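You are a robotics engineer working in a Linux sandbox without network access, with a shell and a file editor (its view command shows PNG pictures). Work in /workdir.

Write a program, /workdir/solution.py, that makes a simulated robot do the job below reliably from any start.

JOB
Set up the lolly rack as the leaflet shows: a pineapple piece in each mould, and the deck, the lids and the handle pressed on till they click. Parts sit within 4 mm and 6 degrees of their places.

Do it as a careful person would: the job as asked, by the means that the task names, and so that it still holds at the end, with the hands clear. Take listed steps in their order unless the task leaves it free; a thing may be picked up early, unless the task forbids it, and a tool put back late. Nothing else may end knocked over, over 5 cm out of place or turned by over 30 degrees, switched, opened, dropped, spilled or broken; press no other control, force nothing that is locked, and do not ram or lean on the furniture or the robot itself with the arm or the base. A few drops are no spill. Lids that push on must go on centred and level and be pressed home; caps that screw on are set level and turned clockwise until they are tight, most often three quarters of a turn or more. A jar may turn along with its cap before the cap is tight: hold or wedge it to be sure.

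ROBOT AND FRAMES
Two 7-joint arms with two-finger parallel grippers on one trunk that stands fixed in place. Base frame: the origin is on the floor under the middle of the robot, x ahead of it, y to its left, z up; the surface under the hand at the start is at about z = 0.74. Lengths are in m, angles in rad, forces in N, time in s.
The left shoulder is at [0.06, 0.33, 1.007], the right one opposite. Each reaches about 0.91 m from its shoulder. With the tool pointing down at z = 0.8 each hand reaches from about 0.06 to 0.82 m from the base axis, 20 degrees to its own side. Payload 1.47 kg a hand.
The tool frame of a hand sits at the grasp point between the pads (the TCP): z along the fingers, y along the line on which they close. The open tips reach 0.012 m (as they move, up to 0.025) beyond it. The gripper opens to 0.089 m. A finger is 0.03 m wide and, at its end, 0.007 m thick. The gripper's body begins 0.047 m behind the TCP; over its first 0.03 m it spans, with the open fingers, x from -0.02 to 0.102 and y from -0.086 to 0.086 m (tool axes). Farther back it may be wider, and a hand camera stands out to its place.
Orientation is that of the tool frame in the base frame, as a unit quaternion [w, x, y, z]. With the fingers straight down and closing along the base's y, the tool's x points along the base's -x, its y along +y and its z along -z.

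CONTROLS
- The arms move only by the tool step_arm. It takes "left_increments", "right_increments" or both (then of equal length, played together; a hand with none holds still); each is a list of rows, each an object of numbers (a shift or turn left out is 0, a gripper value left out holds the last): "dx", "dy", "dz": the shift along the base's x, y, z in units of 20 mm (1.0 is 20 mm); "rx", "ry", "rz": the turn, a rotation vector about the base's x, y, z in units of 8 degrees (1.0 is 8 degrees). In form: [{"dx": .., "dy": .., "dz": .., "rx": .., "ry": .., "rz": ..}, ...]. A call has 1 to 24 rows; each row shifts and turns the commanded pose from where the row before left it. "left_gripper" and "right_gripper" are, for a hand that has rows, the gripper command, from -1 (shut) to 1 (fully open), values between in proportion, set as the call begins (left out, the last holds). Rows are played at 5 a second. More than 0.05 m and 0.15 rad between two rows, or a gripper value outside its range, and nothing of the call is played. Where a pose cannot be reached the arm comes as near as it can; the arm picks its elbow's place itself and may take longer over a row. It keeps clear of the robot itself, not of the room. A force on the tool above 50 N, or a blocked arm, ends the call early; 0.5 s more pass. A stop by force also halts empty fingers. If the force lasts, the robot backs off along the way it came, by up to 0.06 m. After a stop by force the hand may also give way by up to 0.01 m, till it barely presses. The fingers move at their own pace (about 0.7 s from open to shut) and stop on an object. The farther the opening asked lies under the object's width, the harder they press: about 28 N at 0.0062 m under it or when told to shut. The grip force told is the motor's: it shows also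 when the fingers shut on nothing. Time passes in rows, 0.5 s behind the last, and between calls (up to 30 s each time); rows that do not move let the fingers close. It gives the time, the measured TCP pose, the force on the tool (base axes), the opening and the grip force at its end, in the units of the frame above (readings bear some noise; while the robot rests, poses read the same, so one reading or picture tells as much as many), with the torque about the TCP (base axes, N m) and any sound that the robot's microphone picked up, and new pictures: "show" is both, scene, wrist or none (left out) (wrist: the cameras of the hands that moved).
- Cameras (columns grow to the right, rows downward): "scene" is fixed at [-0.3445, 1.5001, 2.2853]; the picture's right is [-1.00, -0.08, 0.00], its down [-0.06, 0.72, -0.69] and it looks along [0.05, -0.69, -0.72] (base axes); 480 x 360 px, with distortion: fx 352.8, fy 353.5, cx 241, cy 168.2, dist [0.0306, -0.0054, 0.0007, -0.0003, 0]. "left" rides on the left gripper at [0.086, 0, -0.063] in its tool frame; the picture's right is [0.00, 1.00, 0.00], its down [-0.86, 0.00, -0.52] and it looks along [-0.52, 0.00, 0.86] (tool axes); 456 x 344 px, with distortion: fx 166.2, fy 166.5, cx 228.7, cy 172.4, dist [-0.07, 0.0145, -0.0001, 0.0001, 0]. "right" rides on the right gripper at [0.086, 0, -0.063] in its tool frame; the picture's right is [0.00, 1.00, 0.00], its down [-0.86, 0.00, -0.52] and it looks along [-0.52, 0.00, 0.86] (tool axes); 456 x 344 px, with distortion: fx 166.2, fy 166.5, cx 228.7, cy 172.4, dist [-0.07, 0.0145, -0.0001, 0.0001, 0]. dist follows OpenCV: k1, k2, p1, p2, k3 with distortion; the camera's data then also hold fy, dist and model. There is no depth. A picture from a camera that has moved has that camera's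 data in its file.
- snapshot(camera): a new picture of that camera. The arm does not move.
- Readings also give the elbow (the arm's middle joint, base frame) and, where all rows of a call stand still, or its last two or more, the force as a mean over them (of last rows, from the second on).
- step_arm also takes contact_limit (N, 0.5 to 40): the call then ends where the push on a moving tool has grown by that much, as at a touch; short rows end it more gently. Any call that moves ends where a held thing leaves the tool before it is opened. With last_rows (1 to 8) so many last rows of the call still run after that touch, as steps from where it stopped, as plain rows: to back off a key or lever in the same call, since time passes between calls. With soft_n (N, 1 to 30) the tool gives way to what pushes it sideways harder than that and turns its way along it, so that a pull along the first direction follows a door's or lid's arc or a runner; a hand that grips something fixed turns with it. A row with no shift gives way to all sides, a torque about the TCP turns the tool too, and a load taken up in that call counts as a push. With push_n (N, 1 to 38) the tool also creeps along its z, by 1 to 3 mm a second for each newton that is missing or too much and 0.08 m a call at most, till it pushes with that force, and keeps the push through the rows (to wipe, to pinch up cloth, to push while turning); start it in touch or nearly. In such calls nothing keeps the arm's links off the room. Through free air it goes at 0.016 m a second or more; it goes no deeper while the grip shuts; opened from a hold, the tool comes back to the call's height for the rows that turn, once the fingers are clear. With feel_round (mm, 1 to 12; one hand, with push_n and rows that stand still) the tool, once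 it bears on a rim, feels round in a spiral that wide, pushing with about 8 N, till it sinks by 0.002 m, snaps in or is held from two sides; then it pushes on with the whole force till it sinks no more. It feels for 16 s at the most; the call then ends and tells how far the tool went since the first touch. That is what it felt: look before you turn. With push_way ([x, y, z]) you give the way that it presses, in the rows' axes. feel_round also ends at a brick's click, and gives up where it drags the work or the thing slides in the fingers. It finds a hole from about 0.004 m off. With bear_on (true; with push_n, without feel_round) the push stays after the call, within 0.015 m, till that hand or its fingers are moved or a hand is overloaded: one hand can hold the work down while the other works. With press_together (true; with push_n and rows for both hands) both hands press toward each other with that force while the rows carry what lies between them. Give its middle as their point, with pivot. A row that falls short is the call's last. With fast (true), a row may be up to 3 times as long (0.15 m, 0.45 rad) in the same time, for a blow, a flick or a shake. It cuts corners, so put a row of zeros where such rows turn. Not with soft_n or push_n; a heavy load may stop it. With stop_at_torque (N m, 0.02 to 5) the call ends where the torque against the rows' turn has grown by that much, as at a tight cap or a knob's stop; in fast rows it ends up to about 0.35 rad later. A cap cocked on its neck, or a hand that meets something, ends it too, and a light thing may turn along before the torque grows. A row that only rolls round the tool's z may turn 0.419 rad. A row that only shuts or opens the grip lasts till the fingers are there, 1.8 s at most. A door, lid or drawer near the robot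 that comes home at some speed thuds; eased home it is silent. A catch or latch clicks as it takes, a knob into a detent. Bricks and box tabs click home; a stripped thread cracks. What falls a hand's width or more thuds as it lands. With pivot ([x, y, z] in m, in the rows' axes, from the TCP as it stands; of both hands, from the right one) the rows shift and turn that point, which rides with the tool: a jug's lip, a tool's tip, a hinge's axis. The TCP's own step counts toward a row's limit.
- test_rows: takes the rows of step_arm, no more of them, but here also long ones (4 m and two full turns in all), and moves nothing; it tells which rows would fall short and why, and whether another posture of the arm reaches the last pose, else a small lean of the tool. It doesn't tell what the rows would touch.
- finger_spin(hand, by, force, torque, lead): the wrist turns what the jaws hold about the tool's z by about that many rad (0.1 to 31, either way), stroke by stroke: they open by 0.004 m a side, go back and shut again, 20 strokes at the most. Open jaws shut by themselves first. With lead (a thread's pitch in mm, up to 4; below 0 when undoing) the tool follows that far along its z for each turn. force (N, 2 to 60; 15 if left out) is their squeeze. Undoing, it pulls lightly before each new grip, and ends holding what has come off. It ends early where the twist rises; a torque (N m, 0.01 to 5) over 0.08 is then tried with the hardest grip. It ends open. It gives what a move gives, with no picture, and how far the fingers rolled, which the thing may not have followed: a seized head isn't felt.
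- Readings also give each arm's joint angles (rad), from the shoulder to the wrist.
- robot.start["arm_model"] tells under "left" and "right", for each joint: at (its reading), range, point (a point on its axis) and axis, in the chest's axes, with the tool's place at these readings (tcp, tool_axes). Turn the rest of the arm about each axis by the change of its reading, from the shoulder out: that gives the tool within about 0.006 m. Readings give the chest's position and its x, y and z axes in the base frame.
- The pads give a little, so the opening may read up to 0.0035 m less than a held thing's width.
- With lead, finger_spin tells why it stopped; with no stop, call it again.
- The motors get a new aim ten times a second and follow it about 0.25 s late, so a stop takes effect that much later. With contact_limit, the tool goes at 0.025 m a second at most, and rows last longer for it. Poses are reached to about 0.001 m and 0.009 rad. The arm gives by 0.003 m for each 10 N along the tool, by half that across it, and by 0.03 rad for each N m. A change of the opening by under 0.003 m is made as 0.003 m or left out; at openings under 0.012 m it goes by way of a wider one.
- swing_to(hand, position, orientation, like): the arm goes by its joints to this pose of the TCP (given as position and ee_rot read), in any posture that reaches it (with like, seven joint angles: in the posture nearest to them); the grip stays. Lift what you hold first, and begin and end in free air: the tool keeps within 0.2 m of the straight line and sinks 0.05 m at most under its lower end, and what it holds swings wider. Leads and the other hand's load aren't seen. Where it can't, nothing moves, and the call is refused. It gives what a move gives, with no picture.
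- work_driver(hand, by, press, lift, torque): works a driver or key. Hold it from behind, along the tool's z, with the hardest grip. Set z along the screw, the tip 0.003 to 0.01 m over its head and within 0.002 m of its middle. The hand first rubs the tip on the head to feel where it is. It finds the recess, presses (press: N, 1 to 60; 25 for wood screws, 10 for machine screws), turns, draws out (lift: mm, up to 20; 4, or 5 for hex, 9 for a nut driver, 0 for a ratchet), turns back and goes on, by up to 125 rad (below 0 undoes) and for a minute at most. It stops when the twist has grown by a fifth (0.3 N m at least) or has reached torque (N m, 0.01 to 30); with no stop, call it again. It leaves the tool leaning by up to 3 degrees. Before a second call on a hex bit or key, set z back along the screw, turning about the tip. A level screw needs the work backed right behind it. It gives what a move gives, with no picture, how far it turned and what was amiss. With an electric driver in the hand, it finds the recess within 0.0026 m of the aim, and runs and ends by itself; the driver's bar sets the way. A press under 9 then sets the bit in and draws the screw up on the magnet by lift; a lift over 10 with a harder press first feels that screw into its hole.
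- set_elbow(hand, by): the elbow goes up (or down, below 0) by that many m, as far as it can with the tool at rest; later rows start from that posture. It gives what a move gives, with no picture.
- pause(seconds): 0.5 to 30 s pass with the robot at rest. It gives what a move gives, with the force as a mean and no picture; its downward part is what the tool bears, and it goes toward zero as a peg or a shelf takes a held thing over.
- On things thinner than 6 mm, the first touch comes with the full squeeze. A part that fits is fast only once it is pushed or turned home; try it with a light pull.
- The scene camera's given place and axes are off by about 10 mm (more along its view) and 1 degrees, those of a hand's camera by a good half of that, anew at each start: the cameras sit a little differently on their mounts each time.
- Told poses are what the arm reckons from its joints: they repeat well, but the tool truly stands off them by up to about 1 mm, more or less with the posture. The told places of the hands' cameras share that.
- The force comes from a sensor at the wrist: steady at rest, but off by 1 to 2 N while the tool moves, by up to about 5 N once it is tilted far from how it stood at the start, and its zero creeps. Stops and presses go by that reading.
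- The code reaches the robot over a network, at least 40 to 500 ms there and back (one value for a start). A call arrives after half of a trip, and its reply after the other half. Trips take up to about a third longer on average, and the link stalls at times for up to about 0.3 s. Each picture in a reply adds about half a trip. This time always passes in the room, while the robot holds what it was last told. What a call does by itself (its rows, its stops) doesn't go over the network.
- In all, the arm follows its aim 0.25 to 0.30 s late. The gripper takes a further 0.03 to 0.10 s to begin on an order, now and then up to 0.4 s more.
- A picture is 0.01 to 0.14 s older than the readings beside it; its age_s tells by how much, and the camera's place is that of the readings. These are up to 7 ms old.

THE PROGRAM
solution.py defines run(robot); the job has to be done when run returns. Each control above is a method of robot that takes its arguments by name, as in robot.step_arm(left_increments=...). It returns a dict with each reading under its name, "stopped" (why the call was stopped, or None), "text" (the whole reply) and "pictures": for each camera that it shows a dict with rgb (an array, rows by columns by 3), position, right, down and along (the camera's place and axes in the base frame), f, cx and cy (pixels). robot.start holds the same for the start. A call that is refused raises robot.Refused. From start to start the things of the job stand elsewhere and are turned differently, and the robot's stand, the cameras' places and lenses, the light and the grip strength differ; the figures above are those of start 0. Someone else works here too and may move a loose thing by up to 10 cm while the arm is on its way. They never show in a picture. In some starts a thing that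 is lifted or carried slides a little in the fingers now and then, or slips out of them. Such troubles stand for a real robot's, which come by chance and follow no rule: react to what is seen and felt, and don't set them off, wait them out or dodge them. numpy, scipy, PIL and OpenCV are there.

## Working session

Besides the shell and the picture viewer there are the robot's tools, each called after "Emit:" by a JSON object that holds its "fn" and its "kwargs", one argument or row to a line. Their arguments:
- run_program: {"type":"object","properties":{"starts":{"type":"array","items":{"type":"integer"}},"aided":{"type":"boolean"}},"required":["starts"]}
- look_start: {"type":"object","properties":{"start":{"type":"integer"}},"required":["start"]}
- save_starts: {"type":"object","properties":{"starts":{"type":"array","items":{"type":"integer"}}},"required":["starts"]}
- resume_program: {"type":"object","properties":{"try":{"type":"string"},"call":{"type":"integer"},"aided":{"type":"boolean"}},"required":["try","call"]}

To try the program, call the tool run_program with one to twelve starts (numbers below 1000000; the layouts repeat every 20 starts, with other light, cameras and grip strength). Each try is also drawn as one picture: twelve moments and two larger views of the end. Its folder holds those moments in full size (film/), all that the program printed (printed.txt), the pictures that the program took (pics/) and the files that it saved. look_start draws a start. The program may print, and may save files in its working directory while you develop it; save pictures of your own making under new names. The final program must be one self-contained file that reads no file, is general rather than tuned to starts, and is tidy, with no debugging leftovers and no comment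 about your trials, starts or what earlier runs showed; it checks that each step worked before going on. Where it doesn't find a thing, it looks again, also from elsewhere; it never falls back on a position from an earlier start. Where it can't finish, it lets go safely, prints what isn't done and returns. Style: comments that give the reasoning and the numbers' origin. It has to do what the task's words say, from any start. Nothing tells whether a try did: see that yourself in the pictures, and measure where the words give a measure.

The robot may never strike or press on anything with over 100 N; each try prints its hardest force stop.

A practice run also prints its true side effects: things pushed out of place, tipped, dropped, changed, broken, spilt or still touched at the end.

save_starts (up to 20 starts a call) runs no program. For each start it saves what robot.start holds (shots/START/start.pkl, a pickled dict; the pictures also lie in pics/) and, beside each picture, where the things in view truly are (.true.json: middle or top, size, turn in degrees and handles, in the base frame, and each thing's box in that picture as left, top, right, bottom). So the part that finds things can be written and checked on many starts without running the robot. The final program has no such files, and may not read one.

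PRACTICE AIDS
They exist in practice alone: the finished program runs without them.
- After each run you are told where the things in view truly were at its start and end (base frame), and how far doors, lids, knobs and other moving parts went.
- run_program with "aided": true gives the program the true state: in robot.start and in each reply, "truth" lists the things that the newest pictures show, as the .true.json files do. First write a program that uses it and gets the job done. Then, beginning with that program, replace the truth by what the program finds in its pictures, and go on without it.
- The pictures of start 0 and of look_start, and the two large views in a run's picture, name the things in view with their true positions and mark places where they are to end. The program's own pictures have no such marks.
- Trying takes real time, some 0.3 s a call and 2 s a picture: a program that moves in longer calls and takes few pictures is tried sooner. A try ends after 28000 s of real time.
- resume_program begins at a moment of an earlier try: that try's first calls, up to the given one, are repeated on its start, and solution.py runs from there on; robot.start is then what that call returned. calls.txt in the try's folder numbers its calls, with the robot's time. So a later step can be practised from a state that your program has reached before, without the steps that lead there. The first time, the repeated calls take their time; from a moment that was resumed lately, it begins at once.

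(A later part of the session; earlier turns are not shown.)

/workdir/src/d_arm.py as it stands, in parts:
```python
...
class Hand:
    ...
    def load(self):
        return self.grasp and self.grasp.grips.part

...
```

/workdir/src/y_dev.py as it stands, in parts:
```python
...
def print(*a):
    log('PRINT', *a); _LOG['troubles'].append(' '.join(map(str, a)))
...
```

```bash
cd /workdir && cat src/f_grasp.py src/g_find.py
```

```text
# ------------------------------------------------------------------------------------------------
# Choosing grasps
# ------------------------------------------------------------------------------------------------

class Grips:
    """Tool poses, in a part's frame, that pinch the part where it is `width` wide. A loose part
    turns square to the closing pads, which gives the poses `held`. With a FINAL grip the part can be
    put in its place, with a FIRM one passed to the other hand, with a WEAK one only laid down again."""

    def __init__(self, part, kind, width, opening, poses, held, costs):
        self.part, self.kind, self.width, self.opening = part, kind, width, opening
        self.poses, self.held, self.costs = np.array(poses), np.array(held), np.array(costs)


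FINAL, FIRM, WEAK = 'final', 'firm', 'weak'


def add_grips(part, kind, points, closing, way, angles, width, depth, spare, cost=0.0, skews=(0,)):
    """Grips on two faces (sizes in mm): the fingertips go `depth` past each of the points, coming
    along `way` turned about the closing axis by each of the angles. Those for a part that lies
    badly are also tried off centre, from its other side, and askew."""
    width, opening, poses, held, costs = width * MM, (width + 2 * spare) * MM, [], [], []
    for (rank, point), angle, off, skew, y in product(enumerate(np.atleast_2d(points)), angles,
                                                      (0,) if kind == FINAL else (0, -7, 7), skews, (closing, -closing)):
        z = turn(closing * angle * DEG) @ way
        x = np.cross(y, z)
        pinch, back = frame((point + off * x) * MM, np.c_[x, y, z]), tip_reach(width) - depth * MM
        for twin in [np.eye(4)] if kind == FINAL else [np.eye(4), HALF_TURN]:
            held.append(backed(twin @ pinch, back))
            poses.append(backed(twin @ pinch @ frame(axes=turn(X * skew * DEG)), back))
            costs.append(cost + 0.15 * rank ** 2 + (abs(off) + abs(skew)) / 20 + (angle / (58 if kind == FINAL else 100)) ** 2)
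    free = np.min([clearance(backed(np.array(poses), by), gripper_boxes(opening), part.boxes) for by in (0, 0.02)] +
                  [clearance(held, gripper_boxes(width + 0.003), part.boxes)], 0) > 0.001
    part.grips.append(Grips(part, kind, width, opening, *(np.array(values)[free] for values in (poses, held, costs))))


TILTS, STICK = range(-60, 61, 10), [(0, 0, -30), (0, 0, -42)]
add_grips(DECK, FINAL, (0, 0, 21), Y, -Z, (0,), 8, 15.5, 12)
add_grips(MOULD, FINAL, (0, 0, -1), Y, -Z, TILTS, 32, 12, 5)
add_grips(MOULD, FINAL, (0, 0, -1), X, -Z, TILTS, 54, 12, 6, cost=1.5)
add_grips(PIECE, FINAL, (0, 0, 16), X, -Z, (0,), 24, 11, 7)
add_grips(PIECE, FINAL, (0, 0, 12), X, -Z, (-30, -15, 15, 30), 24, 4, 7, cost=0.5)
add_grips(LID, FINAL, [(0, 0, 15), (0, 0, 22), (0, 0, 28)], Y, -Z, TILTS, 10, 8, 7)
add_grips(LID, FIRM, (0, 0, 1.5), X, Y, range(-80, 81, 10), 58, 9, 6)
add_grips(LID, WEAK, STICK, X, Y, range(-60, 91, 15), 12, 5, 6, cost=1)
add_grips(LID, FIRM, STICK, Y, X, range(-90, 61, 15), 2.5, 8, 7, cost=1)
add_grips(LID, FIRM, (-8, 0, 1.5), Y, X, range(-45, 46, 15), 36, 6, 6, cost=1)
add_grips(LID, FIRM, [(0, -12, -1.5), (14, -12, -1.5), (-14, -12, -1.5)], Z, Y, (0, -15, 15), 9, 5.5, 5, cost=1.2, skews=(0, -16, 16))
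add_grips(LID, FIRM, (-20, 0, -1.5), Z, X, range(-45, 46, 15), 9, 3, 5, cost=1.2)
add_grips(HANDLE, FINAL, (0, 0, 95), Y, -Z, TILTS, 15, 9, 10)
add_grips(HANDLE, FIRM, [(68, 0, 95), (-68, 0, 95)], Z, Y, (0,), 7.2, 3, 10, skews=(0, -16, 16))
# How far each part is lifted straight out of its place, and lowered straight into the rack.
DECK.rise, MOULD.rise, PIECE.rise, LID.rise, HANDLE.rise = 0.04, 0.1, 0.03, 0.065, 0.045
CLEAR = 0.08 * Z        # after a slanting way out, this brings a part above whatever it lay under


def coming_room(poses, opening, obstacles):
    """The room, up to 8 mm, that the open gripper has on its way in. It has to come from above."""
    room = np.where(poses[:, 2, 2] < -0.3, 0.008, -1)
    for by in (0, 0.012, 0.028, HOVER):
        some = room > -0.01
        room[some] = np.minimum(room[some], clearance(backed(poses[some], by), gripper_boxes(opening), obstacles + [TABLE_BOX], 0.008))
    return room


def efforts(hand, poses, grips, obstacles, outs):
    """What it costs a hand to pinch or let go at these poses and to carry the part along each of
    the `outs` and on upwards; infinite where it cannot. Less than 8 mm of room cost more and more."""
    coming, costs = coming_room(poses, grips.opening, obstacles), np.full((len(outs), len(poses)), np.inf)
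    for cost, out in zip(costs, outs):
        room = coming.copy()
        for shift in (0 * out, 0.25 * out, 0.6 * out, out, out + CLEAR / 2, out + CLEAR):
            free = room > 0.001
            room[free] = np.minimum(room[free], clearance(frame(shift) @ poses[free], gripper_boxes(grips.width), obstacles, 0.008))
        free = room > 0.001
        if free.any():
            ends = np.vstack([poses[free], backed(poses[free], HOVER), frame(out) @ poses[free]])
            strain = hand.arm.solve(ends)[1].reshape(3, -1).max(0)
            cost[free] = np.where(strain < 0.97, 1.5 * strain ** 2 + 2 * (1 - room[free] / 0.008) ** 2, np.inf)
    return costs


def ways_out(thing, obstacles):
    """Straight up if nothing lies over the thing, or if it stands in a hole (and so within another
    thing's box); else the slanting ways that bring it out from under what is over it."""
    def free(out):
        shifts = np.vstack([np.linspace(0 * out, out, 9), np.linspace(out, out + CLEAR, 9)])
        room = clearance([shifted(thing.pose, shift) for shift in shifts], thing.part.boxes, obstacles)
        return room.min() > min(room[0], 0.004) - 0.002

    up = Z * thing.part.rise
    if free(up) or tilt_of(thing.pose) < 10 * DEG and clearance(thing.pose, thing.part.boxes, obstacles) < -0.005:
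        return [up]
    slants = (turn(Z * yaw * DEG) @ turn(X * lean * DEG) @ Z * length
              for lean, length in ((35, 0.065), (60, 0.06), (75, 0.07)) for yaw in range(0, 360, 30))
    return [out for out in slants if free(out)]


def pinches(points, tips, axes):
    """What pads with their tips at these places would pinch of a cloud of points: the two touches in
    the tool's axes, and by how much they fail to hold. Rubber holds where the line between the
    touches is within 20 degrees of the pads' own, and the touches are not on a slope at a pad's rim."""
    local, rows = (points - tips[:, None]) @ axes, np.arange(len(tips))
    inside = np.minimum(0.016 - np.abs(local[..., 0]), 0.015 - np.abs(local[..., 2] + 0.015))      # a pad is 32 x 30 mm
    a, b, low, high = (local[rows, np.where(inside > margin, side * local[..., 1], -1).argmax(1)]
                       for margin in (0.005, -0.002) for side in (-1, 1))
    faults = np.maximum(np.hypot(*(b - a).T[::2]) - 0.35 * (b - a)[:, 1] - 0.002, 0)
    faults += np.maximum((high - low - b + a)[:, 1] - 0.004, 0) + (inside.max(1) <= 0.005) + ((b - a)[:, 1] < 0.002)
    return low, high, faults


def makeshift_grips(hand, thing, obstacles):
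    """For a thing that lies where none of its grips can get at it: random pinches are bred till they
    hold, if possible near the thing's middle, with the hand free and in reach."""
    chance, points = np.random.default_rng(len(obstacles)), apply(thing.pose, thing.part.points)

    def judge(tips, axes):
        low, high, faults = pinches(points, tips, axes)
        widths = np.clip((high - low)[:, 1], 0, OPEN)
        poses = np.tile(np.eye(4), (len(tips), 1, 1))
        poses[:, :3, :3] = axes
        poses[:, :3, 3] = tips + axes[..., 1] * (low + high)[:, 1:2] / 2 - axes[..., 2] * tip_reach(widths)[:, None]
        openings, room = 0.004 * np.ceil(widths / 0.004 + 1.5), np.full(len(tips), -1.0)
        for opening in np.unique(openings[(faults < 0.03) & (openings < OPEN)]):
            some = (faults < 0.03) & (openings == opening)
            own = np.min([clearance(backed(poses[some], by), gripper_boxes(opening), thing.boxes) for by in (0, 0.012, 0.028)], 0)
            room[some] = np.minimum(coming_room(poses[some], opening, obstacles), 0.005 + 3 * np.minimum(own, 0))
        strain = np.maximum(hand.arm.solve(poses)[1], hand.arm.solve(backed(poses, HOVER))[1])
        levers = np.linalg.norm(tips + (axes @ (low + high)[..., None])[..., 0] / 2 - points.mean(0), axis=1)
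        return 3 * faults - room + 0.05 * np.maximum(strain - 0.8, 0) + 0.05 * levers, faults, levers, poses, widths, openings

    tips = chance.choice(points, 3000) + chance.normal(size=(3000, 3)) * 0.005
    axes = Rotation.from_quat(chance.normal(size=(3000, 4))).as_matrix()
    axes[axes[:, 2, 2] > 0] *= (1, -1, -1)
    cost = judge(tips, axes)[0]
    for k in range(40):
        keep = np.argsort(cost)[:500 if k < 12 else 100]
        tips, axes, cost = tips[keep], axes[keep], cost[keep]
        step = chance.normal(size=(len(cost), 6)) * 0.95 ** k
        new_tips, new_axes = tips + 0.003 * step[:, :3], turn(0.1 * step[:, 3:]) @ axes
        new_cost = judge(new_tips, new_axes)[0]
        better = new_cost < cost
        tips[better], axes[better], cost[better] = new_tips[better], new_axes[better], new_cost[better]
    return [Grips(thing.part, WEAK, width, opening, [inv(thing.pose) @ pose], [inv(thing.pose) @ pose], [1.5 + 30 * lever])
            for cost, fault, lever, pose, width, opening in zip(*judge(tips, axes)) if cost < 0.002 and fault < 0.0005]


class Grasp:
    """One of a set of grips for one hand, with what it costs to use it."""

    def __init__(self, hand, grips, k, cost, thing=None, out=None):
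        self.hand, self.grips, self.thing, self.out = hand, grips, thing, out
        self.pose, self.held, self.cost = grips.poses[k], grips.held[k], grips.costs[k] + cost
        self.doubts = 0         # how often the part has turned out not to be held as thought


def cheapest(options):
    return sorted((option for option in options if np.isfinite(option.cost)), key=lambda option: option.cost)


def takings(hand, thing, obstacles, choice):
    """The grasps, out of a choice of grips, by which a hand can take a thing from where it is."""
    found, outs = [], ways_out(thing, obstacles)
    for grips in choice if outs else []:
        costs = efforts(hand, thing.pose @ grips.poses, grips, obstacles, outs)
        found += [Grasp(hand, grips, k, costs[j, k], thing, outs[j]) for k, j in enumerate(costs.argmin(0))]
    return cheapest(found)


def leavings(hand, part, grips, poses, goals, obstacles):
    """For each of these poses of the tool on a part, the cost of putting the part at each goal."""
    poses = (np.array(goals) @ poses[:, None]).reshape(-1, 4, 4)
    return efforts(hand, poses, grips, obstacles, [Z * part.rise]).reshape(-1, len(goals))


def final_grasps(hand, part, goals, obstacles):
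    """The grasps with which a hand can put a part at one of the goals."""
    return cheapest(Grasp(hand, grips, k, cost) for grips in part.grips if grips.kind == FINAL
                    for k, cost in enumerate(leavings(hand, part, grips, grips.poses, goals, obstacles).min(1)))


class Meeting:
    def __init__(self, grasp, pose, cost):
        self.grasp, self.pose, self.cost = grasp, pose, cost


MEETING_TURNS = [(turn(Z * yaw * DEG) @ turn(X * swing * DEG) @ turn(-Y * lean * DEG), (abs(yaw) + abs(swing) + lean) / 150)
                 for yaw in (0, -30, 30) for swing in (0, -20, 20) for lean in (0, 25)]


def meetings(part, giving, takings, over, obstacles):
    """Ways to pass a part on to one of the other hand's grasps. The hands meet in a V, each from its
    own side, low over a point well inside the table, so that what slips does not fall far."""
    taken, given = np.array([grasp.held for grasp in takings]).reshape(-1, 4, 4), giving.held
    room = np.full(len(taken), 0.015)
    for grips in {grasp.grips for grasp in takings}:
        some = np.array([grasp.grips is grips for grasp in takings])
        for by in (0, 0.02, HOVER):
            coming = clearance(backed(taken[some], by), gripper_boxes(grips.opening), placed(given, gripper_boxes(giving.grips.width)))
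            going = clearance(taken[some], gripper_boxes(grips.width), placed(backed(given, by), gripper_boxes(giving.grips.opening)))
            room[some] = np.min([room[some], coming, going], 0)
    first_costs = np.array([grasp.cost for grasp in takings]) + np.where(room > 0.004, 3 * (1 - room / 0.015) ** 2, np.inf)
    places, found = over + lattice((0, -0.07), (0, 0.1, 0.2), (0.19, 0.25)), []
    for rank, j in enumerate(np.argsort(first_costs)[:16]):
        if np.isinf(first_costs[j]) or found and rank >= 4:
            break
        down, across = unit(given[:3, 2] + taken[j, :3, 2] + 1e-3 * given[:3, 0]), given[:3, 2] - taken[j, :3, 2]
        upright = Rotation.align_vectors([Y * takings[j].hand.side, -Z], [unit(across), down])[0].as_matrix()
        poses = np.array([frame(place, axes @ upright) for axes, _ in MEETING_TURNS for place in places])
        costs = np.add.outer([cost for _, cost in MEETING_TURNS], 4 * np.linalg.norm(places - over, axis=1)).ravel()
        costs += np.where(clearance(poses, part.boxes, obstacles) > 0.025, first_costs[j], np.inf)
        for grasp in (giving, takings[j]):
            strain = grasp.hand.arm.solve(backed(poses @ grasp.held, HOVER / 2))[1]
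            free = clearance(poses @ grasp.held, gripper_boxes(grasp.grips.opening), obstacles) > 0.025
            costs += np.where(free & (strain < 0.8), 2 * strain ** 2, np.inf)
        found += [Meeting(takings[j], poses[k], costs[k]) for k in np.argsort(costs)[:3]]
    return cheapest(found)


# ------------------------------------------------------------------------------------------------
# Finding the things
# ------------------------------------------------------------------------------------------------

SLIGHT = spread(3, 3, 3, 4, 4, 4)
SLID = spread(3, 3, 0.3, 0.2, 0.2, 2)
RING = [0.19 * np.array([np.cos(a), np.sin(a), 0]) for a in np.radians([180, 90, 270, 135, 225, 0, 45, 315])]
# Least share of a part's outline that has to show for it to count as found. Real parts give 0.7 and
# more, shadows and drawings under 0.35; rims are thin lines, which also turn up by chance, and
# the pieces are cut unevenly.
DECK.support, MOULD.support, PIECE.support, LID.support, HANDLE.support = 0.55, 0.75, 0.25, 0.55, 0.55


def needed(found, part):
    if not found:
        raise Trouble(f'the {part.name} is not to be seen')
    return found[0]


class Finder(Scene):
    def survey(self, attempt):
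        """Find what stays in place, and calibrate both cameras: their told mounts are off by up to
        15 mm, but many views of a known shape agree only when the mount is right."""
        self.things, views = [], {hand: [hand.view().hide()] for hand in self.hands}
        for hand, ys in ((self.left, (0.2, 0.5)), (self.right, (0.05, -0.25))):
            hand.mount_fix = np.eye(4)
            self.park(hand.other)
            for y in ys:
                views[hand].append(self.look(hand, np.array([0.55 + 0.05 * attempt, y, TABLE]), views[hand], near=0.38))
        views = views[self.left] + views[self.right]
        leaflet = self.add(LEAFLET, needed(search(views, LEAFLET, TABLE, cell=0.006, yaws=np.arange(-130, -49, 4), least=0.15), LEAFLET))
        views = self.screened(views)
        deck, self.base, self.holder = (
            self.add(part, needed(search(views, part, z, cell=0.005, yaws=np.arange(-180, end, 6), least=0.25), part))
            for part, z, end in ((DECK, TABLE + 0.004, 0), (BASE, TABLE, 0), (HOLDER, TABLE, 180)))
        self.base.seat = np.eye(4)
        views += self.calibrate(self.left, {deck: 4, self.base: 2}, RESTING)
        views += self.calibrate(self.right, {self.base: 5}, spread(1, 1, 1, 0.2, 0.2, 0.3))

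        close = self.inspect(self.right, self.holder.pose[:3, 3] + 0.02 * Z, 5, near=0.27, but=[self.holder])
        rough = needed(search(close, HOLDER, TABLE, around(self.holder.pose, 0.08), yaws=np.arange(-180, 180, 3), least=0.2), HOLDER)
        seen = fit(close, HOLDER, rough, RESTING, (10, 6, 4, 3, 2))
        self.holder.pose = needed(seen.good(0.35) and [seen.pose], HOLDER)
        views = self.screened(views + close, leaflet)
        leaflet.pose = needed(search(views, LEAFLET, TABLE, around(leaflet.pose, 0.06),
                                     yaws=yaw_of(leaflet.pose) / DEG + np.arange(-14, 15, 2), least=0.1), LEAFLET)
        self.spot_in_holder(close)
        # The moulds come on a tray behind the deck's, the fruit on a plate in front of the base.
        self.usual = {DECK: deck.pose[:3, 3], MOULD: deck.pose[:3, 3] + 0.19 * X, PIECE: self.base.pose[:3, 3] - 0.17 * X,
                      LID: self.holder.pose[:3, 3] - 0.04 * X, HANDLE: apply(self.holder.pose, 0.125 * Y)}
        for part, point in self.usual.items():
            part.last_seen = point

    def calibrate(self, hand, counts, unsure):
        self.park(hand.other)
        aside = list(counts) + [self.holder]
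        views = [view for thing, count in counts.items()
                 for view in self.inspect(hand, thing.pose[:3, 3] + 0.01 * Z, count, near=0.21, but=aside, turned=2)]
        for reaches in ((14, 10, 6, 4), (3, 2, 2)):
            fits = fit_together(self.screened(views, *aside), [(thing.part, thing.pose, unsure) for thing in counts], reaches, hand)
            for thing, seen in zip(counts, fits):
                thing.pose = seen.pose
        if not all(seen.good(0.5, 100) for seen in fits):
            raise Trouble(f'the {hand.name} camera could not be calibrated')
        return views

    def note(self, part, seen):
        """Take a fit for a loose part if it is good and not one that is known already."""
        new = all(apart(thing.pose, seen.pose)[0] > 0.012 for thing in self.all(part))
        return new and seen.good(part.support) and self.add(part, seen.pose)

    def spot_in_holder(self, views):
        """The handle in its blocks, and the lids that stand in the bars' slots."""
        for part, places in ((HANDLE, [(0, 125, 4)]), (LID, product((-82, 0, 82), (-45, 45), [60]))):
            self.screened(views)
            for place in places:
                self.note(part, fit(views, part, self.holder.pose @ frame(np.array(place) * MM), SLIGHT, (4, 3, 2)))

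    def spot_upright(self, part, views, point):
        z, cell, least = {DECK: (0.004, 0.004, 0.3), MOULD: (0.087, 0.002, 0.2), PIECE: (0.004, 0.0015, 0.4)}[part]
        for rough in search(views, part, TABLE + z, around(frame(point), 0.2), cell, least=least, most=16, spacing=0.02):
            seen = fit(views, part, rough, spread(5, 5, 4 if part is MOULD else 1.5, 0.3, 0.3, 12), (4, 3, 2, 2))
            if distance(apply(seen.pose, part.points), self.screens()).min() > 0:
                self.note(part, seen)

    def spot_tumbled(self, part, views, point, wanted):
        """Go up to each lump of the part's colour and find how the part lies there."""
        tried = [(pose, half + 0.015) for thing in self.all(LEAFLET) for pose, half in thing.boxes]
        for _ in range(wanted + 3):
            known = [b for thing in self.things if thing.part.colour == part.colour for b in thing.boxes]
            lumps = clumps(self.screened(views), part.colour, around(frame(point), 0.3), known + tried)
            if not lumps or len(self.loose(part)) >= wanted:
                return
            close = self.inspect(self.free_hand(lumps[0]), lumps[0], 3, near=0.19)
            rough = locate(close + views, part, lumps[0], self.screens(*self.all(part)), known)
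            if not self.note(part, fit(close, part, rough.pose, ANY, (3, 2, 2))):
                tried.append((frame(lumps[0]), np.full(3, 0.02)))

    def seek(self, part, wanted):
        """Look for loose parts of a kind where one was last seen; if none at all is known, also where
        they come, and then all round till one turns up."""
        points, part.last_seen = [] if part.last_seen is None else [part.last_seen], None
        if not self.loose(part):
            points += [self.usual[part]] * all(np.linalg.norm(point - self.usual[part]) > 0.05 for point in points)
            points += [points[0] + step for step in RING]
        for k, point in enumerate(points):
            if len(self.loose(part)) >= (wanted if k < 3 else 1):
                return
            point = np.r_[np.clip(point[:2], (0.25, -0.6), (0.9, 0.8)), TABLE + (0.085 if part is MOULD else 0.02)]
            try:
                views = self.inspect(self.free_hand(point), point, 4, near=0.26 if part is LID else 0.21)
                if part in (LID, HANDLE):
                    self.spot_in_holder(views)
                else:
                    self.spot_upright(part, views, point)
                if part is not MOULD:
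                    self.spot_tumbled(part, views, point, wanted)
            except Trouble as trouble:
                print(f'looking on elsewhere: {trouble}')

    def anchor(self):
        """The part of the rack that shows best where the rack stands."""
        return next((deck for deck in self.all(DECK) if deck.seat is not None), self.base)

    def move_rack(self, anchor_pose):
        rack = anchor_pose @ inv(self.anchor().seat)
        for thing in self.things:
            if thing.seat is not None:
                thing.pose = rack @ thing.seat

    def measure_rack(self, hand):
        """Find the rack with views from all round, in which the errors of single views cancel."""
        anchor, rack = self.anchor(), [thing for thing in self.things if thing.seat is not None]
        if not hand.other.load:
            self.park(hand.other)
        hand.open_to(OPEN)
        for near in (0.21, 0.3, 0.21):
            views = self.inspect(hand, anchor.pose[:3, 3] + 0.01 * Z, 4, near=near, steep=68, but=rack, turned=1)
            seen = fit(self.screened(views, anchor, self.base), anchor.part, anchor.pose, SLID, (5, 3, 2, 2))
            if seen.good(0.55, 80):
                return self.move_rack(seen.pose)
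            for rough in search(self.screened(views, *rack), anchor.part, anchor.pose[2, 3], around(anchor.pose, 0.14), least=0.15):
                self.move_rack(twin_nearest(rough, anchor.pose))
        raise Trouble('the rack is not to be found')

    def check_rack(self, views, helper):
        """Make sure that the rack stands where it did, if the views show enough of it. One side's
        view may be 3 mm off, and so may the other arm's reckoning: less than that is no news."""
        anchor, before = self.anchor(), self.anchor().pose
        seen = fit(self.screened(views, anchor, self.base), anchor.part, before, SLID, (4, 3, 2, 2))
        if seen.expected < 30 or seen.support > 0.35 and apart(seen.pose, before)[0] < 0.004:
            return seen
        self.measure_rack(helper)
        if (np.array(apart(anchor.pose, before)) > (0.003, 1.5 * DEG)).any():
            raise Trouble('the rack was not where it had been')
        self.move_rack(before)
        self.park(helper)
        return Fit(before, 0, 0)

    def check_load(self, hand, views):
        """Find the held part between the pads. It can slide along them and turn about the line on
        which they close, but hardly otherwise. The hand's own camera lies in that plane and cannot
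        tell, so there has to be a view by the other hand."""
        closing = np.abs(hand.grasp.held[:3, 1])
        unsure = spread(*(4 - 2.5 * closing), *(1.5 + 5 * closing))
        self.screened(views, hand)
        guesses = [hand.pose @ frame(axes=turn(Y * swing * DEG)) @ inv(hand.grasp.held) for swing in (0, -15, 15)]
        fits = [fit(views, hand.load, guesses[0], unsure, (4, 3, 2, 2))]
        fits += [fit(views, hand.load, guess, 2 * unsure, (12, 8, 5, 3, 2)) for guess in guesses]
        seen = max(fits, key=lambda seen: seen.support * seen.count)
        if not seen.good(0.45, 12):
            raise Trouble(f'the {hand.load.name} does not show in the {hand.name} hand')
        return seen.pose
```

```bash
cd /workdir && cat src/h_job.py src/y_dev.py
```

```text
# ------------------------------------------------------------------------------------------------
# The job
# ------------------------------------------------------------------------------------------------

def cells(height):
    return [frame((x * MM, y * MM, height)) for x, y in CELLS]


# The leaflet's steps, each a part and its seats in the base's frame. A piece is let go with its
# foot just inside a mould, as the fingers do not fit in.
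STEPS = [(DECK, [frame(Z * DECK_SEAT)]), (MOULD, cells(RIM_SEAT)), (PIECE, cells(RIM_SEAT - 0.002)),
         (LID, cells(RIM_SEAT)), (HANDLE, [frame(Z * HANDLE_SEAT)])]
CLICKING = (DECK, LID, HANDLE)
# Pegs and legs find their holes from only about 1 mm off. These parts meet them this high over their seats.
TIGHT = {DECK: PEG_TOP - DECK_SEAT, HANDLE: DECK_SEAT + 0.015 - HANDLE_SEAT}
# Where they are tried if they catch: shifted by 1.1 and 2.2 mm, and turned so that their ends move as far.
FEELS = [level(*at * MM, 0, yaw * DEG) for ring, yaws in
         (([np.zeros(2)], [0]), (circle(1.1, n=6), [0]), (circle(0.6, n=3), [-0.5, 0.5]), (circle(2.2, n=10), [0]))
         for yaw in yaws for at in ring]
# What it costs, beside the grasps, to pass a part to the other hand and to lay it down and start anew.
PASSING, LAYING = 2.5, 7


def least(plans):
    return min((cost for cost, _ in plans), default=np.inf)


class Job(Finder):
    def __init__(self, robot):
        super().__init__(robot)
        self.open_seats = {part: list(seats) for part, seats in STEPS}
        self.failed = []

    def goals(self, part):
        """Each open seat, both ways round."""
        return [self.base.pose @ seat @ twin for seat in self.open_seats[part] for twin in (np.eye(4), HALF_TURN)]

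    def meetings(self, part, giving, obstacles):
        """Ways to pass a part to the other hand so that this one can put it in."""
        takers = [] if giving.grips.kind == WEAK else final_grasps(giving.hand.other, part, self.goals(part), obstacles)
        return meetings(part, giving, takers, self.holder.pose[:3, 3], obstacles + [CLUTTER]) if takers else []

    def takings(self, hand, thing, obstacles, choice):
        """The ways to take a thing; what is like an attempt that failed comes later."""
        grasps = takings(hand, thing, obstacles, choice)
        for grasp, tried in product(grasps, self.failed):
            if tried.hand is hand and tried.grips.part is thing.part:
                way, angle = apart(grasp.pose, tried.pose)
                grasp.cost += 0.5 * (tried.grips is grasp.grips) + 2 * (way < 0.008 and angle < 12 * DEG)
        return cheapest(grasps)

    def plans(self, thing):
        """(Cost, grasp) for the ways to get a thing to a seat: at once, through the other hand, or
        after it has been laid down in the open."""
        part, obstacles, plans = thing.part, self.obstacles(thing), []
        grasps = cheapest(grasp for hand in self.hands for grasp in self.takings(hand, thing, obstacles, part.grips))
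        for hand, grips in product(self.hands, part.grips):
            some = [grasp for grasp in grasps if grasp.hand is hand and grasp.grips is grips]
            if some and grips.kind == FINAL:
                costs = leavings(hand, part, grips, np.array([grasp.held for grasp in some]), self.goals(part), obstacles)
                plans += [(grasp.cost + cost, grasp) for grasp, cost in zip(some, costs.min(1)) if np.isfinite(cost)]
        for hand in self.hands:
            for grasp in [grasp for grasp in grasps if grasp.hand is hand][:5]:
                if least(plans) > grasp.cost + PASSING + 1:
                    plans += [(grasp.cost + way.cost + PASSING, grasp) for way in self.meetings(part, grasp, obstacles)[:1]]
        return plans + [(grasp.cost + LAYING, grasp) for grasp in grasps[:1]]

    def last_resorts(self, thing):
        """Plans for a thing that is hard to get at: a makeshift grip, or moving the handle away."""
        obstacles, hand = self.obstacles(thing), min(self.hands, key=lambda hand: np.linalg.norm(hand.arm.shoulder - thing.pose[:3, 3]))
        plans = [(grasp.cost + LAYING, grasp) for grasp in self.takings(hand, thing, obstacles, makeshift_grips(hand, thing, obstacles))]
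        for handle in self.loose(HANDLE) if thing.part is LID else ():
            freed = self.takings(hand, thing, self.obstacles(thing, handle), thing.part.grips)
            if freed and clearance(thing.pose, thing.part.boxes, handle.boxes, 0.1) < 0.1:
                plans += [(freed[0].cost + grasp.cost + LAYING + 2, grasp)
                          for grasp in self.takings(hand, handle, self.obstacles(handle), HANDLE.grips)]
        return plans

    def choose(self, part):
        """Which loose part to take next, and how. Far moulds need a leaning hand, so they go first,
        while the rack has room for it; of the rest, what lies on top goes first."""
        def order(thing):
            return -np.linalg.norm(thing.pose[:3, 3] - self.left.arm.shoulder) if part is MOULD else -thing.pose[2, 3]

        plans = []
        for planner, good_enough in ((self.plans, PASSING + 3), (self.last_resorts, LAYING + 2.5)):
            for thing in sorted(self.loose(part), key=order):
                if least(plans) > good_enough:
                    plans += planner(thing)
        if not plans:
            self.things = [thing for thing in self.things if thing not in self.loose(part)]
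            raise Trouble(f'no {part.name} is to be had')
        return min(plans, key=lambda plan: plan[0])[1]

    def take(self, grasp):
        hand, thing, part = grasp.hand, grasp.thing, grasp.thing.part
        self.failed.append(grasp)
        self.park(hand.other)
        hand.open_to(grasp.grips.opening)
        at = thing.pose @ grasp.pose
        self.travel(hand, backed(at, HOVER), self.obstacles(), then=[at, shifted(at, grasp.out)])
        # If anything fails from here on, the thing has to be found again.
        self.things.remove(thing)
        part.last_seen = thing.pose[:3, 3]
        unsure = SLIGHT if part is LID else spread(3, 3, 0.5, 0.3, 0.3, 4)
        seen = fit(self.screened([hand.view()]), part, thing.pose, unsure, (4, 3, 2))
        if not seen.good(0.75 * part.support, 6):
            raise Trouble(f'the {part.name} is not where it was')
        at = seen.pose @ grasp.pose
        try:
            hand.straight(backed(at, 0.02), exact=part in TIGHT)
            hand.straight(at, 0.005, contact_limit=6)
            hand.pinch(grasp.grips)
        except Trouble:
            hand.let_go(grasp.grips)
            raise
        hand.grasp = grasp
        if hand.play(between(hand.aim, shifted(at, grasp.out), 0.005), contact_limit=20):
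            hand.play(between(hand.aim, at, 0.005), contact_limit=20)
            hand.let_go(grasp.grips)
            raise Trouble(f'the {part.name} does not come free')
        if grasp.out[:2].any():
            hand.straight(shifted(at, grasp.out + CLEAR), 0.005, contact_limit=10)
        self.failed.pop()

    def lay_down(self, hand, depth):
        """Lower the held part till it touches, and let go."""
        grips = hand.grasp.grips
        hand.play(between(hand.aim, lifted(hand.aim, -depth), 0.004) + [lifted(hand.aim, -depth)] * 2, contact_limit=4)
        hand.load.last_seen = hand.load_pose[:3, 3]
        hand.let_go(grips)

    def set_aside(self, hand):
        """Lay the held part down on the open table in front of the work, to take it anew from there.
        It is laid as it lay; a lid or the handle that stood is leant over as far as the hand allows."""
        grasp, part, plate = hand.grasp, hand.load, self.usual[PIECE]
        leans = (-60, -45, 45, 60) if part in (LID, HANDLE) else (0,)
        lies = [turn(X * lean * DEG) for lean in leans] if grasp.grips.kind == FINAL else [grasp.thing.pose[:3, :3]]
        places = lattice(plate[0] - (0, 0.04), np.arange(self.holder.pose[1, 3], self.usual[DECK][1], 0.04), [0])
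        if self.open_seats[PIECE] and part is not PIECE:
            places = [self.usual[DECK] + offset for offset in lattice((0, -0.04), (0, -0.05, 0.05), [0])]
        poses = np.array([frame(place, turn(Z * yaw * DEG) @ lie) @ grasp.held
                          for place, yaw, lie in product(places, range(0, 360, 30), lies)])
        load = placed(inv(grasp.held), part.boxes)
        # The part is aimed 8 mm too low, so that it surely touches; the fingers stay 8 mm up, over any tray.
        poses[:, 2, 3] += TABLE - np.minimum(lowest(poses, load) + 0.008, lowest(poses, gripper_boxes(grasp.grips.opening)) - 0.008)
        room = clearance(poses, load, self.obstacles(), 0.08)
        costs = efforts(hand, poses, grasp.grips, self.obstacles(), [0.04 * Z])[0] + np.where(room > 0.025, 3 * (1 - room / 0.08) ** 2, np.inf)
        costs += 2 * np.abs(poses[:, 1, 3] - plate[1]) + 20 * poses[:, 2, 3] + [0.3 * apart(T, hand.pose)[1] for T in poses]
        self.park(hand.other)
        for k in np.argsort(costs)[:8]:
            route = np.isfinite(costs[k]) and hand.route(lifted(poses[k], 0.045), self.obstacles(), then=[poses[k]])
            if route:
                hand.follow(route)
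                return self.lay_down(hand, 0.045)
        self.park(hand)
        raise Trouble(f'the {hand.name} hand finds nowhere to lay the {part.name}')

    def hand_over(self, giver):
        taker, part, given = giver.other, giver.load, giver.grasp
        self.park(taker)
        for way in self.meetings(part, given, self.obstacles())[:6]:
            route = giver.route(way.pose @ given.held, self.obstacles())
            if route:
                break
        else:
            return self.set_aside(giver)
        giver.follow(route)
        grasp = way.grasp
        taker.open_to(grasp.grips.opening)
        self.travel(taker, backed(way.pose @ grasp.held, HOVER), self.keep_off(), then=[way.pose @ grasp.held])
        given.held = inv(self.check_load(giver, [giver.view(), taker.view()])) @ giver.pose
        at = giver.load_pose @ grasp.held
        if clearance(at, gripper_boxes(grasp.grips.opening), placed(giver.pose, gripper_boxes(giver.gap))) < 0.002:
            raise Trouble(f'the {part.name} has slid in the {giver.name} hand')
        try:
            taker.straight(backed(at, 0.035))
            taker.straight(at, 0.005, contact_limit=6)
            taker.pinch(grasp.grips)
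        except Trouble:
            taker.let_go(grasp.grips)
            raise
        taker.grasp = grasp
        giver.let_go(given.grips)
        grasp.held = inv(self.check_load(taker, [giver.view(), taker.view()])) @ taker.pose

    def line_up(self, hand):
        """See that the rack is still there and, after a miss, how the part sits in the fingers. The
        deck and the handle hide the rack from their own hand's camera, so the other one looks."""
        grasp, tight = hand.grasp, hand.load in TIGHT
        if grasp.doubts or tight:
            hand.other.open_to(OPEN)
            views = self.inspect(hand.other, hand.load_pose[:3, 3] - 0.02 * Z, 1 + bool(grasp.doubts), near=0.24, steep=35,
                                 but=[hand] + [thing for thing in self.things if thing.seat is not None])
        else:
            views = [hand.view()]
        if grasp.doubts:
            slid = inv(hand.load_pose) @ self.check_load(hand, views)
            slid = np.r_[slid[:3, 3], turn_of(slid[:3, :3])]
            # For a tight fit the grasp as it was made is surer than the other arm's camera, up to a point.
            slid[tight & (np.abs(slid) < spread(1.5, 1.5, 1.5, 1, 1, 1))] = 0
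            grasp.held = inv(small_move(slid)) @ grasp.held
        seen = self.check_rack(views, hand.other)
        if seen.count >= 25 and not tight:
            self.move_rack(seen.pose)

    def lower(self, hand, seat):
        """Lower the held part till it touches. Parts come to rest up to 4 mm over their seats, and
        heights are known to 1 mm; a touch that comes sooner is on an edge."""
        part = hand.load
        over, deep = TIGHT.get(part, 0.006) + 0.004, 0 if part is PIECE else 0.006
        for feel in FEELS if part in TIGHT and hand.grasp.doubts else FEELS[:1]:
            at = self.base.pose @ seat @ feel @ hand.grasp.held
            hand.straight(lifted(at, max(hand.aim[2, 3] - at[2, 3], over)), 0.005)
            hand.straight(lifted(at, over), 0.005, exact=part in TIGHT, contact_limit=5)
            idle = hand.wrench
            touched = hand.play(between(hand.aim, lifted(at, -deep), 0.002) + [lifted(at, -deep)] * 2, contact_limit=5)
            if part in CLICKING and not touched:
                raise Trouble(f'the {part.name} met nothing')
            if hand.pose[2, 3] - at[2, 3] < (0.007 if part in (MOULD, HANDLE) else 0.005):
                return idle
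            hand.play(between(hand.aim, lifted(at, over + 0.002), 0.004))
        raise Trouble(f'the {part.name} caught on an edge')

    def put(self, hand, k):
        """Bring the held part to one of the goals, press it home, let go, and see that it sits."""
        part, grasp, seats = hand.load, hand.grasp, self.open_seats[hand.load]
        seat = seats[k // 2] @ (HALF_TURN if k % 2 else np.eye(4))
        self.park(hand.other)
        at = self.base.pose @ seat @ grasp.held
        self.travel(hand, lifted(at, part.rise + 0.005), self.obstacles(), then=[at])
        self.line_up(hand)
        try:
            idle = self.lower(hand, seat)
            if part in CLICKING and not hand.press(hand.load_pose[:3, 3], idle):
                raise Trouble(f'the {part.name} did not click')
        except Trouble:
            hand.play(between(hand.aim, lifted(hand.aim, at[2, 3] + part.rise - hand.aim[2, 3]), 0.005), contact_limit=20)
            raise
        hand.let_go(grasp.grips)
        part.last_seen = at[:3, 3]
        if not self.sits(hand, part, self.base.pose @ seat):
            raise Trouble(f'the {part.name} does not sit in its place')
        del seats[k // 2]
        part.last_seen = None
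        if part is not PIECE:
            self.add(part, self.base.pose @ seat, seat)

    def sits(self, hand, part, goal):
        if part is PIECE:
            # It lies on the mould's bottom, where it hides the blue base when seen from straight above.
            bottom = apply(goal, lattice(np.arange(-10, 11, 2), (-4, -2, 0, 2, 4), [-68]) * MM)
            view = self.look(hand, bottom.mean(0), near=0.27, steep=90, within=4, but=self.things)
            return (sample(view.contrast('wood'), view.project(bottom)) > 8).mean() > 0.15
        seen = fit(self.screened([hand.view()], self.base), part, goal, spread(2, 2, 1, 1.5, 1.5, 3), (4, 3, 2))
        way, angle = apart(seen.pose, goal)
        return seen.good(0.4, 8) and way < 0.004 and angle < 6 * DEG

    def advance(self, part):
        """The next move towards having one more of these parts in its place."""
        hand = next((hand for hand in self.hands if hand.load), None)
        if hand is None:
            if HANDLE.last_seen is not None:        # it is large, so it has to be known wherever it is
                self.seek(HANDLE, 1)
            self.seek(part, len(self.open_seats[part]))
            grasp = self.choose(part)
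            # The two arms reckon up to 2 mm apart, so for a tight fit the same one has to measure.
            if part in TIGHT:
                self.measure_rack(grasp.hand if grasp.grips.kind == FINAL else grasp.hand.other)
            return self.take(grasp)
        if hand.load is not part or hand.grasp.doubts > 2 + (part in TIGHT):
            return self.set_aside(hand)
        costs = leavings(hand, part, hand.grasp.grips, hand.grasp.held[None], self.goals(part), self.obstacles())[0]
        costs += [0.15 * apart(goal, hand.load_pose)[1] for goal in self.goals(part)]
        if hand.grasp.grips.kind == FINAL and np.isfinite(costs.min()):
            return self.put(hand, costs.argmin())
        return self.hand_over(hand)

    def work(self):
        for attempt in range(3):
            try:
                self.survey(attempt)
                break
            except Trouble as trouble:
                print(f'looking again: {trouble}')
        else:
            raise Trouble('the set was not found on the table')
        self.assemble()

    def assemble(self):
        for part, _ in STEPS:
            while self.open_seats[part]:
                self.seat_one(part)

    def seat_one(self, part):
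        count, self.failed = len(self.open_seats[part]), []
        for _ in range(24):
            try:
                self.advance(part)
            except Trouble as trouble:
                print(f'starting over: {trouble}')
                for hand in self.hands:
                    if hand.load:
                        hand.grasp.doubts += 1
            if len(self.open_seats[part]) < count:
                return
        raise Trouble(f'the {part.name} could not be put in')

    def stand_down(self):
        """Empty both hands and take them clear."""
        for hand, move in product(self.hands, (self.set_aside, self.park)):
            try:
                if hand.load or move == self.park:
                    move(hand)
            except Trouble as trouble:
                print(trouble)


def run(robot):
    job = Job(robot)
    try:
        job.work()
    except Trouble as trouble:
        print(f'Given up: {trouble}.')
    job.stand_down()
    missing = [f'{len(seats)} x {part.name}' for part, seats in job.open_seats.items() if seats]
    print(f'Not in place: {", ".join(missing)}.' if missing else 'The rack is set up.')


# ---- development only ----
import pickle as _pk, time as _time, io as _io, base64 as _b64, zlib as _zl, traceback as _tb, builtins as _bi, os as _os
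_LOG = {'views': [], 'calls': 0, 'clock': 0, 'checks': {}, 'fits': [], 'troubles': [], 'track': []}
_lines = []
LIMIT = 2300
def pp(T): return '(%.1f %.1f %.1f y%.1f t%.1f)' % (*(T[:3, 3] * 1000), yaw_of(T) / DEG, tilt_of(T) / DEG)
def p6(T): return str(np.r_[T[:3, 3] * 1000, turn_of(T[:3, :3]) / DEG].round(1).tolist())
def log(*a):
    _lines.append('[v%d c%d %ds] ' % (len(_LOG['views']) - 1, _LOG['calls'], _LOG['clock']) + ' '.join(str(x) for x in a))
def print(*a):
    log('PRINT', *a); _LOG['troubles'].append(' '.join(map(str, a)))
_init = View.__init__
def _keep(self, picture, hand, robot_boxes):
    _init(self, picture, hand, robot_boxes); self.picture = {k: picture[k] for k in picture}
    self.number = len(_LOG['views']); self.gap = hand.gap; self.held = hand.grasp.held if hand.load else None
    _LOG['views'].append(dict(self.picture, hand=hand.name, tp=self.tool[:3, 3], tR=self.tool[:3, :3], gap=hand.gap, robot=robot_boxes, grasp=self.held, fix=hand.mount_fix))
View.__init__ = _keep
_fit_together = fit_together
def fit_together(views, items, reaches=(6, 4, 3, 2, 2), calibrate=None):
    out = _fit_together(views, items, reaches, calibrate)
    who = [f.name for f in _tb.extract_stack()[:-1] if f.name not in ('fit', '<genexpr>', '<listcomp>', 'wrapped')][-1]
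    for (part, T, _), f in zip(items, out):
        if who != 'locate':
            _LOG['fits'].append((who, part.name, [v.number for v in views], T, f.pose, f.support, f.count))
            if f.support > .2 or not who.startswith('spot'): log('  fit#%d' % (len(_LOG['fits']) - 1), who, part.name, pp(f.pose), p6(inv(T) @ f.pose), '%.2f %d' % (f.support, f.count))
    if calibrate:
        log('  mount', p6(calibrate.mount_fix))
        for v in _LOG['views']:
            if v['hand'] == calibrate.name: v['fix'] = calibrate.mount_fix
    return out
class _Robot:
    def __init__(s, r): s.r = r; s.start = r.start; s.Refused = r.Refused
    def __getattr__(s, n):
        def call(**k):
            _LOG['calls'] += 1
            if _LOG['clock'] > LIMIT: raise TimeoutError('dev limit')
            try: out = getattr(s.r, n)(**k)
            except s.r.Refused as e:
                log('REFUSED', n, e); raise
            _LOG['clock'] = out.get('clock', _LOG['clock'])
            who = [f.name for f in _tb.extract_stack()[:-1]]
            if n == 'test_rows' and 'short' in out['text']: log('  test:', out['text'][:200].replace('\n', ' '))
            if n == 'swing_to': log('  swing', k['hand'], np.round(k['like'], 1).tolist(), np.round(out[k['hand'] + '_joint angles'], 1).tolist(), out['stopped'] or '')
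            if n == 'step_arm':
                h = 'left' if 'left_increments' in k else 'right'
                _LOG['track'].append((_LOG['calls'], h, out[h + '_position'], out[h + '_ee_rot'], out[h + '_elbow'], out[h + '_joint angles'], out[h + '_force'], out[h + '_finger_gap']))
                if 'short' in out['text']: log('  SHORT', out['text'][out['text'].index('short') - 30:][:170].replace('\n', ' '))
                if out['stopped'] and 'lower' not in who or out.get('heard') or 'press' in who or 'pinch' in who:
                    log('  ', [w for w in who if w in ('press', 'pinch', 'take', 'put', 'hand_over', 'look', 'park', 'let_go', 'travel', 'line_up', 'lay_down')], h, (np.array(out[h + '_position']) * 1000).round(1).tolist(), 'F', out[h + '_force'], out[h + '_ft_torque'], 'gap', out[h + '_finger_gap'], out[h + '_grip_force'], (out['stopped'] or '')[:40], out.get('heard') or '')
            return out
        return call
_PARTS = [DECK, BASE, MOULD, PIECE, LID, HANDLE, HOLDER, LEAFLET]
_SHARED = _PARTS + [g for p in _PARTS for g in p.grips]
def _save(job):
    class P(_pk.Pickler):
        def persistent_id(s, o):
            if isinstance(o, Part): return ('part', o.name)
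            if isinstance(o, Grips) and o in o.part.grips: return ('grips', o.part.name, o.part.grips.index(o))
            if isinstance(o, Hand): return ('hand', o.name)
            if isinstance(o, Thing): return ('thing', id(o), o.part.name, o.pose.tolist(), None if o.seat is None else o.seat.tolist())
    b = _io.BytesIO()
    P(b).dump(({k: v for k, v in vars(job).items() if k != 'failed'}, [dict(mount_fix=h.mount_fix, aim=h.aim, grasp=h.grasp and vars(h.grasp)) for h in job.hands], [p.last_seen for p in _PARTS]))
    return _b64.b64encode(_zl.compress(b.getvalue())).decode()
def _load(job, text):
    names, things = {p.name: p for p in _PARTS}, {}
    class U(_pk.Unpickler):
        def persistent_load(s, k):
            if k[0] == 'part': return names[k[1]]
            if k[0] == 'grips': return names[k[1]].grips[k[2]]
            if k[0] == 'hand': return getattr(job, k[1])
            return things.setdefault(k[1], Thing(names[k[2]], np.array(k[3]), None if k[4] is None else np.array(k[4])))
    a, b, c = U(_io.BytesIO(_zl.decompress(_b64.b64decode(text)))).load()
    vars(job).update(a)
    for h, d in zip(job.hands, b):
        vars(h).update(d)
        if h.grasp: h.grasp = Grasp.__new__(Grasp); vars(h.grasp).update(d['grasp'])
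    for p, l in zip(_PARTS, c): p.last_seen = l
def _trace(cls, name, say):
    inner = getattr(cls, name)
    def wrapped(self, *a, **k):
        log(name, say(self, *a)); return inner(self, *a, **k)
    setattr(cls, name, wrapped)
def _check(job, part):
    _LOG['checks'][_LOG['calls']] = _save(job); return '%s open %d known %d  CHECKPOINT %d' % (part.name, len(job.open_seats[part]), len(job.loose(part)), _LOG['calls'])
_trace(Job, 'advance', _check)
_trace(Job, 'take', lambda s, g: '%s %s %s g%d w%d cost %.1f tilt %d out %s' % (g.hand.name, pp(g.thing.pose), g.grips.kind, (g.thing.part.grips + [g.grips]).index(g.grips), g.grips.width * 1000, g.cost, 180 - tilt_of(g.thing.pose @ g.pose) / DEG, (g.out * 1000).round()))
_trace(Job, 'put', lambda s, h, k: '%s %s tilt %d' % (h.name, pp(s.goals(h.load)[k]), 180 - tilt_of(h.grasp.held) / DEG))
_trace(Job, 'hand_over', lambda s, h: h.name)
_trace(Job, 'set_aside', lambda s, h: h.name + ' ' + h.load.name)
_trace(Hand, 'press', lambda s, p, i: '%s part at %s idle %s' % (pp(s.pose), pp(s.load_pose), i))
_trace(Hand, 'let_go', lambda s, g: pp(s.load_pose) if s.load else '')
_send = Hand.send
_LOG['press'] = []
def send(self, poses, **k):
    who = [f.name for f in _tb.extract_stack()[:-1]]
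    before = (self.aim, self.pose, self.wrench, self.joints)
    out = _send(self, poses, **k)
    if 'press' in who: _LOG['press'].append((self.name, self.load.name, before, (poses[-1], self.pose, self.wrench, self.joints), self.sounds))
    if 'lower' in who and 'follow' not in who and 'contact_limit' in k: log('   probe', pp(self.load_pose), 'lag', p6(inv(frame(before[0][:3, 3])) @ before[1] @ inv(frame(axes=before[0][:3, :3]))), 'stop' if out else '')
    return out
Hand.send = send
_run = run
RESUME = None
def run(robot):
    t0 = _time.time()
    if RESUME:
        _LOG['calls'] = RESUME[0]
        Job.work = lambda job: (_load(job, RESUME[1]), job.assemble())
    try: _run(_Robot(robot))
    except Exception: print(_tb.format_exc())
    log('real', round(_time.time() - t0), 'cpu', round(_time.process_time()))
    _pk.dump(_LOG['views'], open('shots.pkl', 'wb'))
    _pk.dump(dict(checks=_LOG['checks'], fits=_LOG['fits'], press=_LOG['press'], track=_LOG['track']), open('notes.pkl', 'wb'))
    open('log.txt', 'w').write('\n'.join(_lines) + '\n')
    _bi.print('%d s, %d notes; last: %s' % (_LOG['clock'], len(_LOG['troubles']), _LOG['troubles'][-1].replace('^', '').replace('~', '')[-200:]))
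```

View /workdir/start0/pics/000_scene.png

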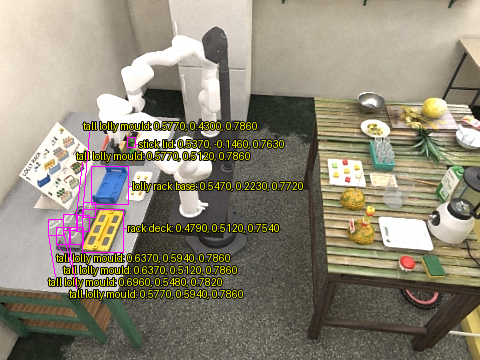

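```bash
cd /workdir && ls shots/0/pics && python - <<'E'
import json,glob
import numpy as np
for n in range(20):
    th={}
    for f in glob.glob(f'shots/{n}/pics/*.true.json'):
        d=json.load(open(f))
        if n==0 and not th: print(json.dumps(d)[:900])
        for t in (d if isinstance(d,list) else d.get('things',[])):
            th[t['name']]=t
    if n==0: print(list(th))
    break
E
```

```text
000_left.json
000_left.png
000_left.true.json
000_right.json
000_right.png
000_right.true.json
000_scene.json
000_scene.png
000_scene.true.json
{"time_s": 0.0, "things": [{"name": "lolly rack base", "centre": [0.547, 0.223, 0.772], "size": [0.24, 0.13, 0.064], "yaw": -88.0, "tilt": 0, "foot_top_z": [0.74, 0.804], "box": [91, 166, 128, 204]}, {"name": "tall lolly mould", "centre": [0.637, 0.594, 0.786], "size": [0.054, 0.032, 0.085], "yaw": -90.0, "tilt": 0, "foot_top_z": [0.744, 0.829], "box": [56, 227, 70, 244]}, {"name": "pineapple piece", "centre": [0.367, 0.257, 0.752], "size": [0.024, 0.014, 0.016], "yaw": -89.0, "tilt": 0, "foot_top_z": [0.744, 0.76]}, {"name": "tall lolly mould", "centre": [0.637, 0.512, 0.786], "size": [0.054, 0.032, 0.085], "yaw": -90.0, "tilt": 0, "foot_top_z": [0.744, 0.829], "box": [63, 214, 77, 230]}, {"name": "pineapple piece", "centre": [0.367, 0.195, 0.752], "size": [0.024, 0.014, 0.016], "yaw": 97.0, "tilt": 0, "foot_top_z": [0.744, 0.76]}, {"name": "tall lolly mould", "centre": [0.696, 0.548, 0
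['lolly rack base', 'tall lolly mould', 'pineapple piece', 'rack deck', 'stick lid']
```

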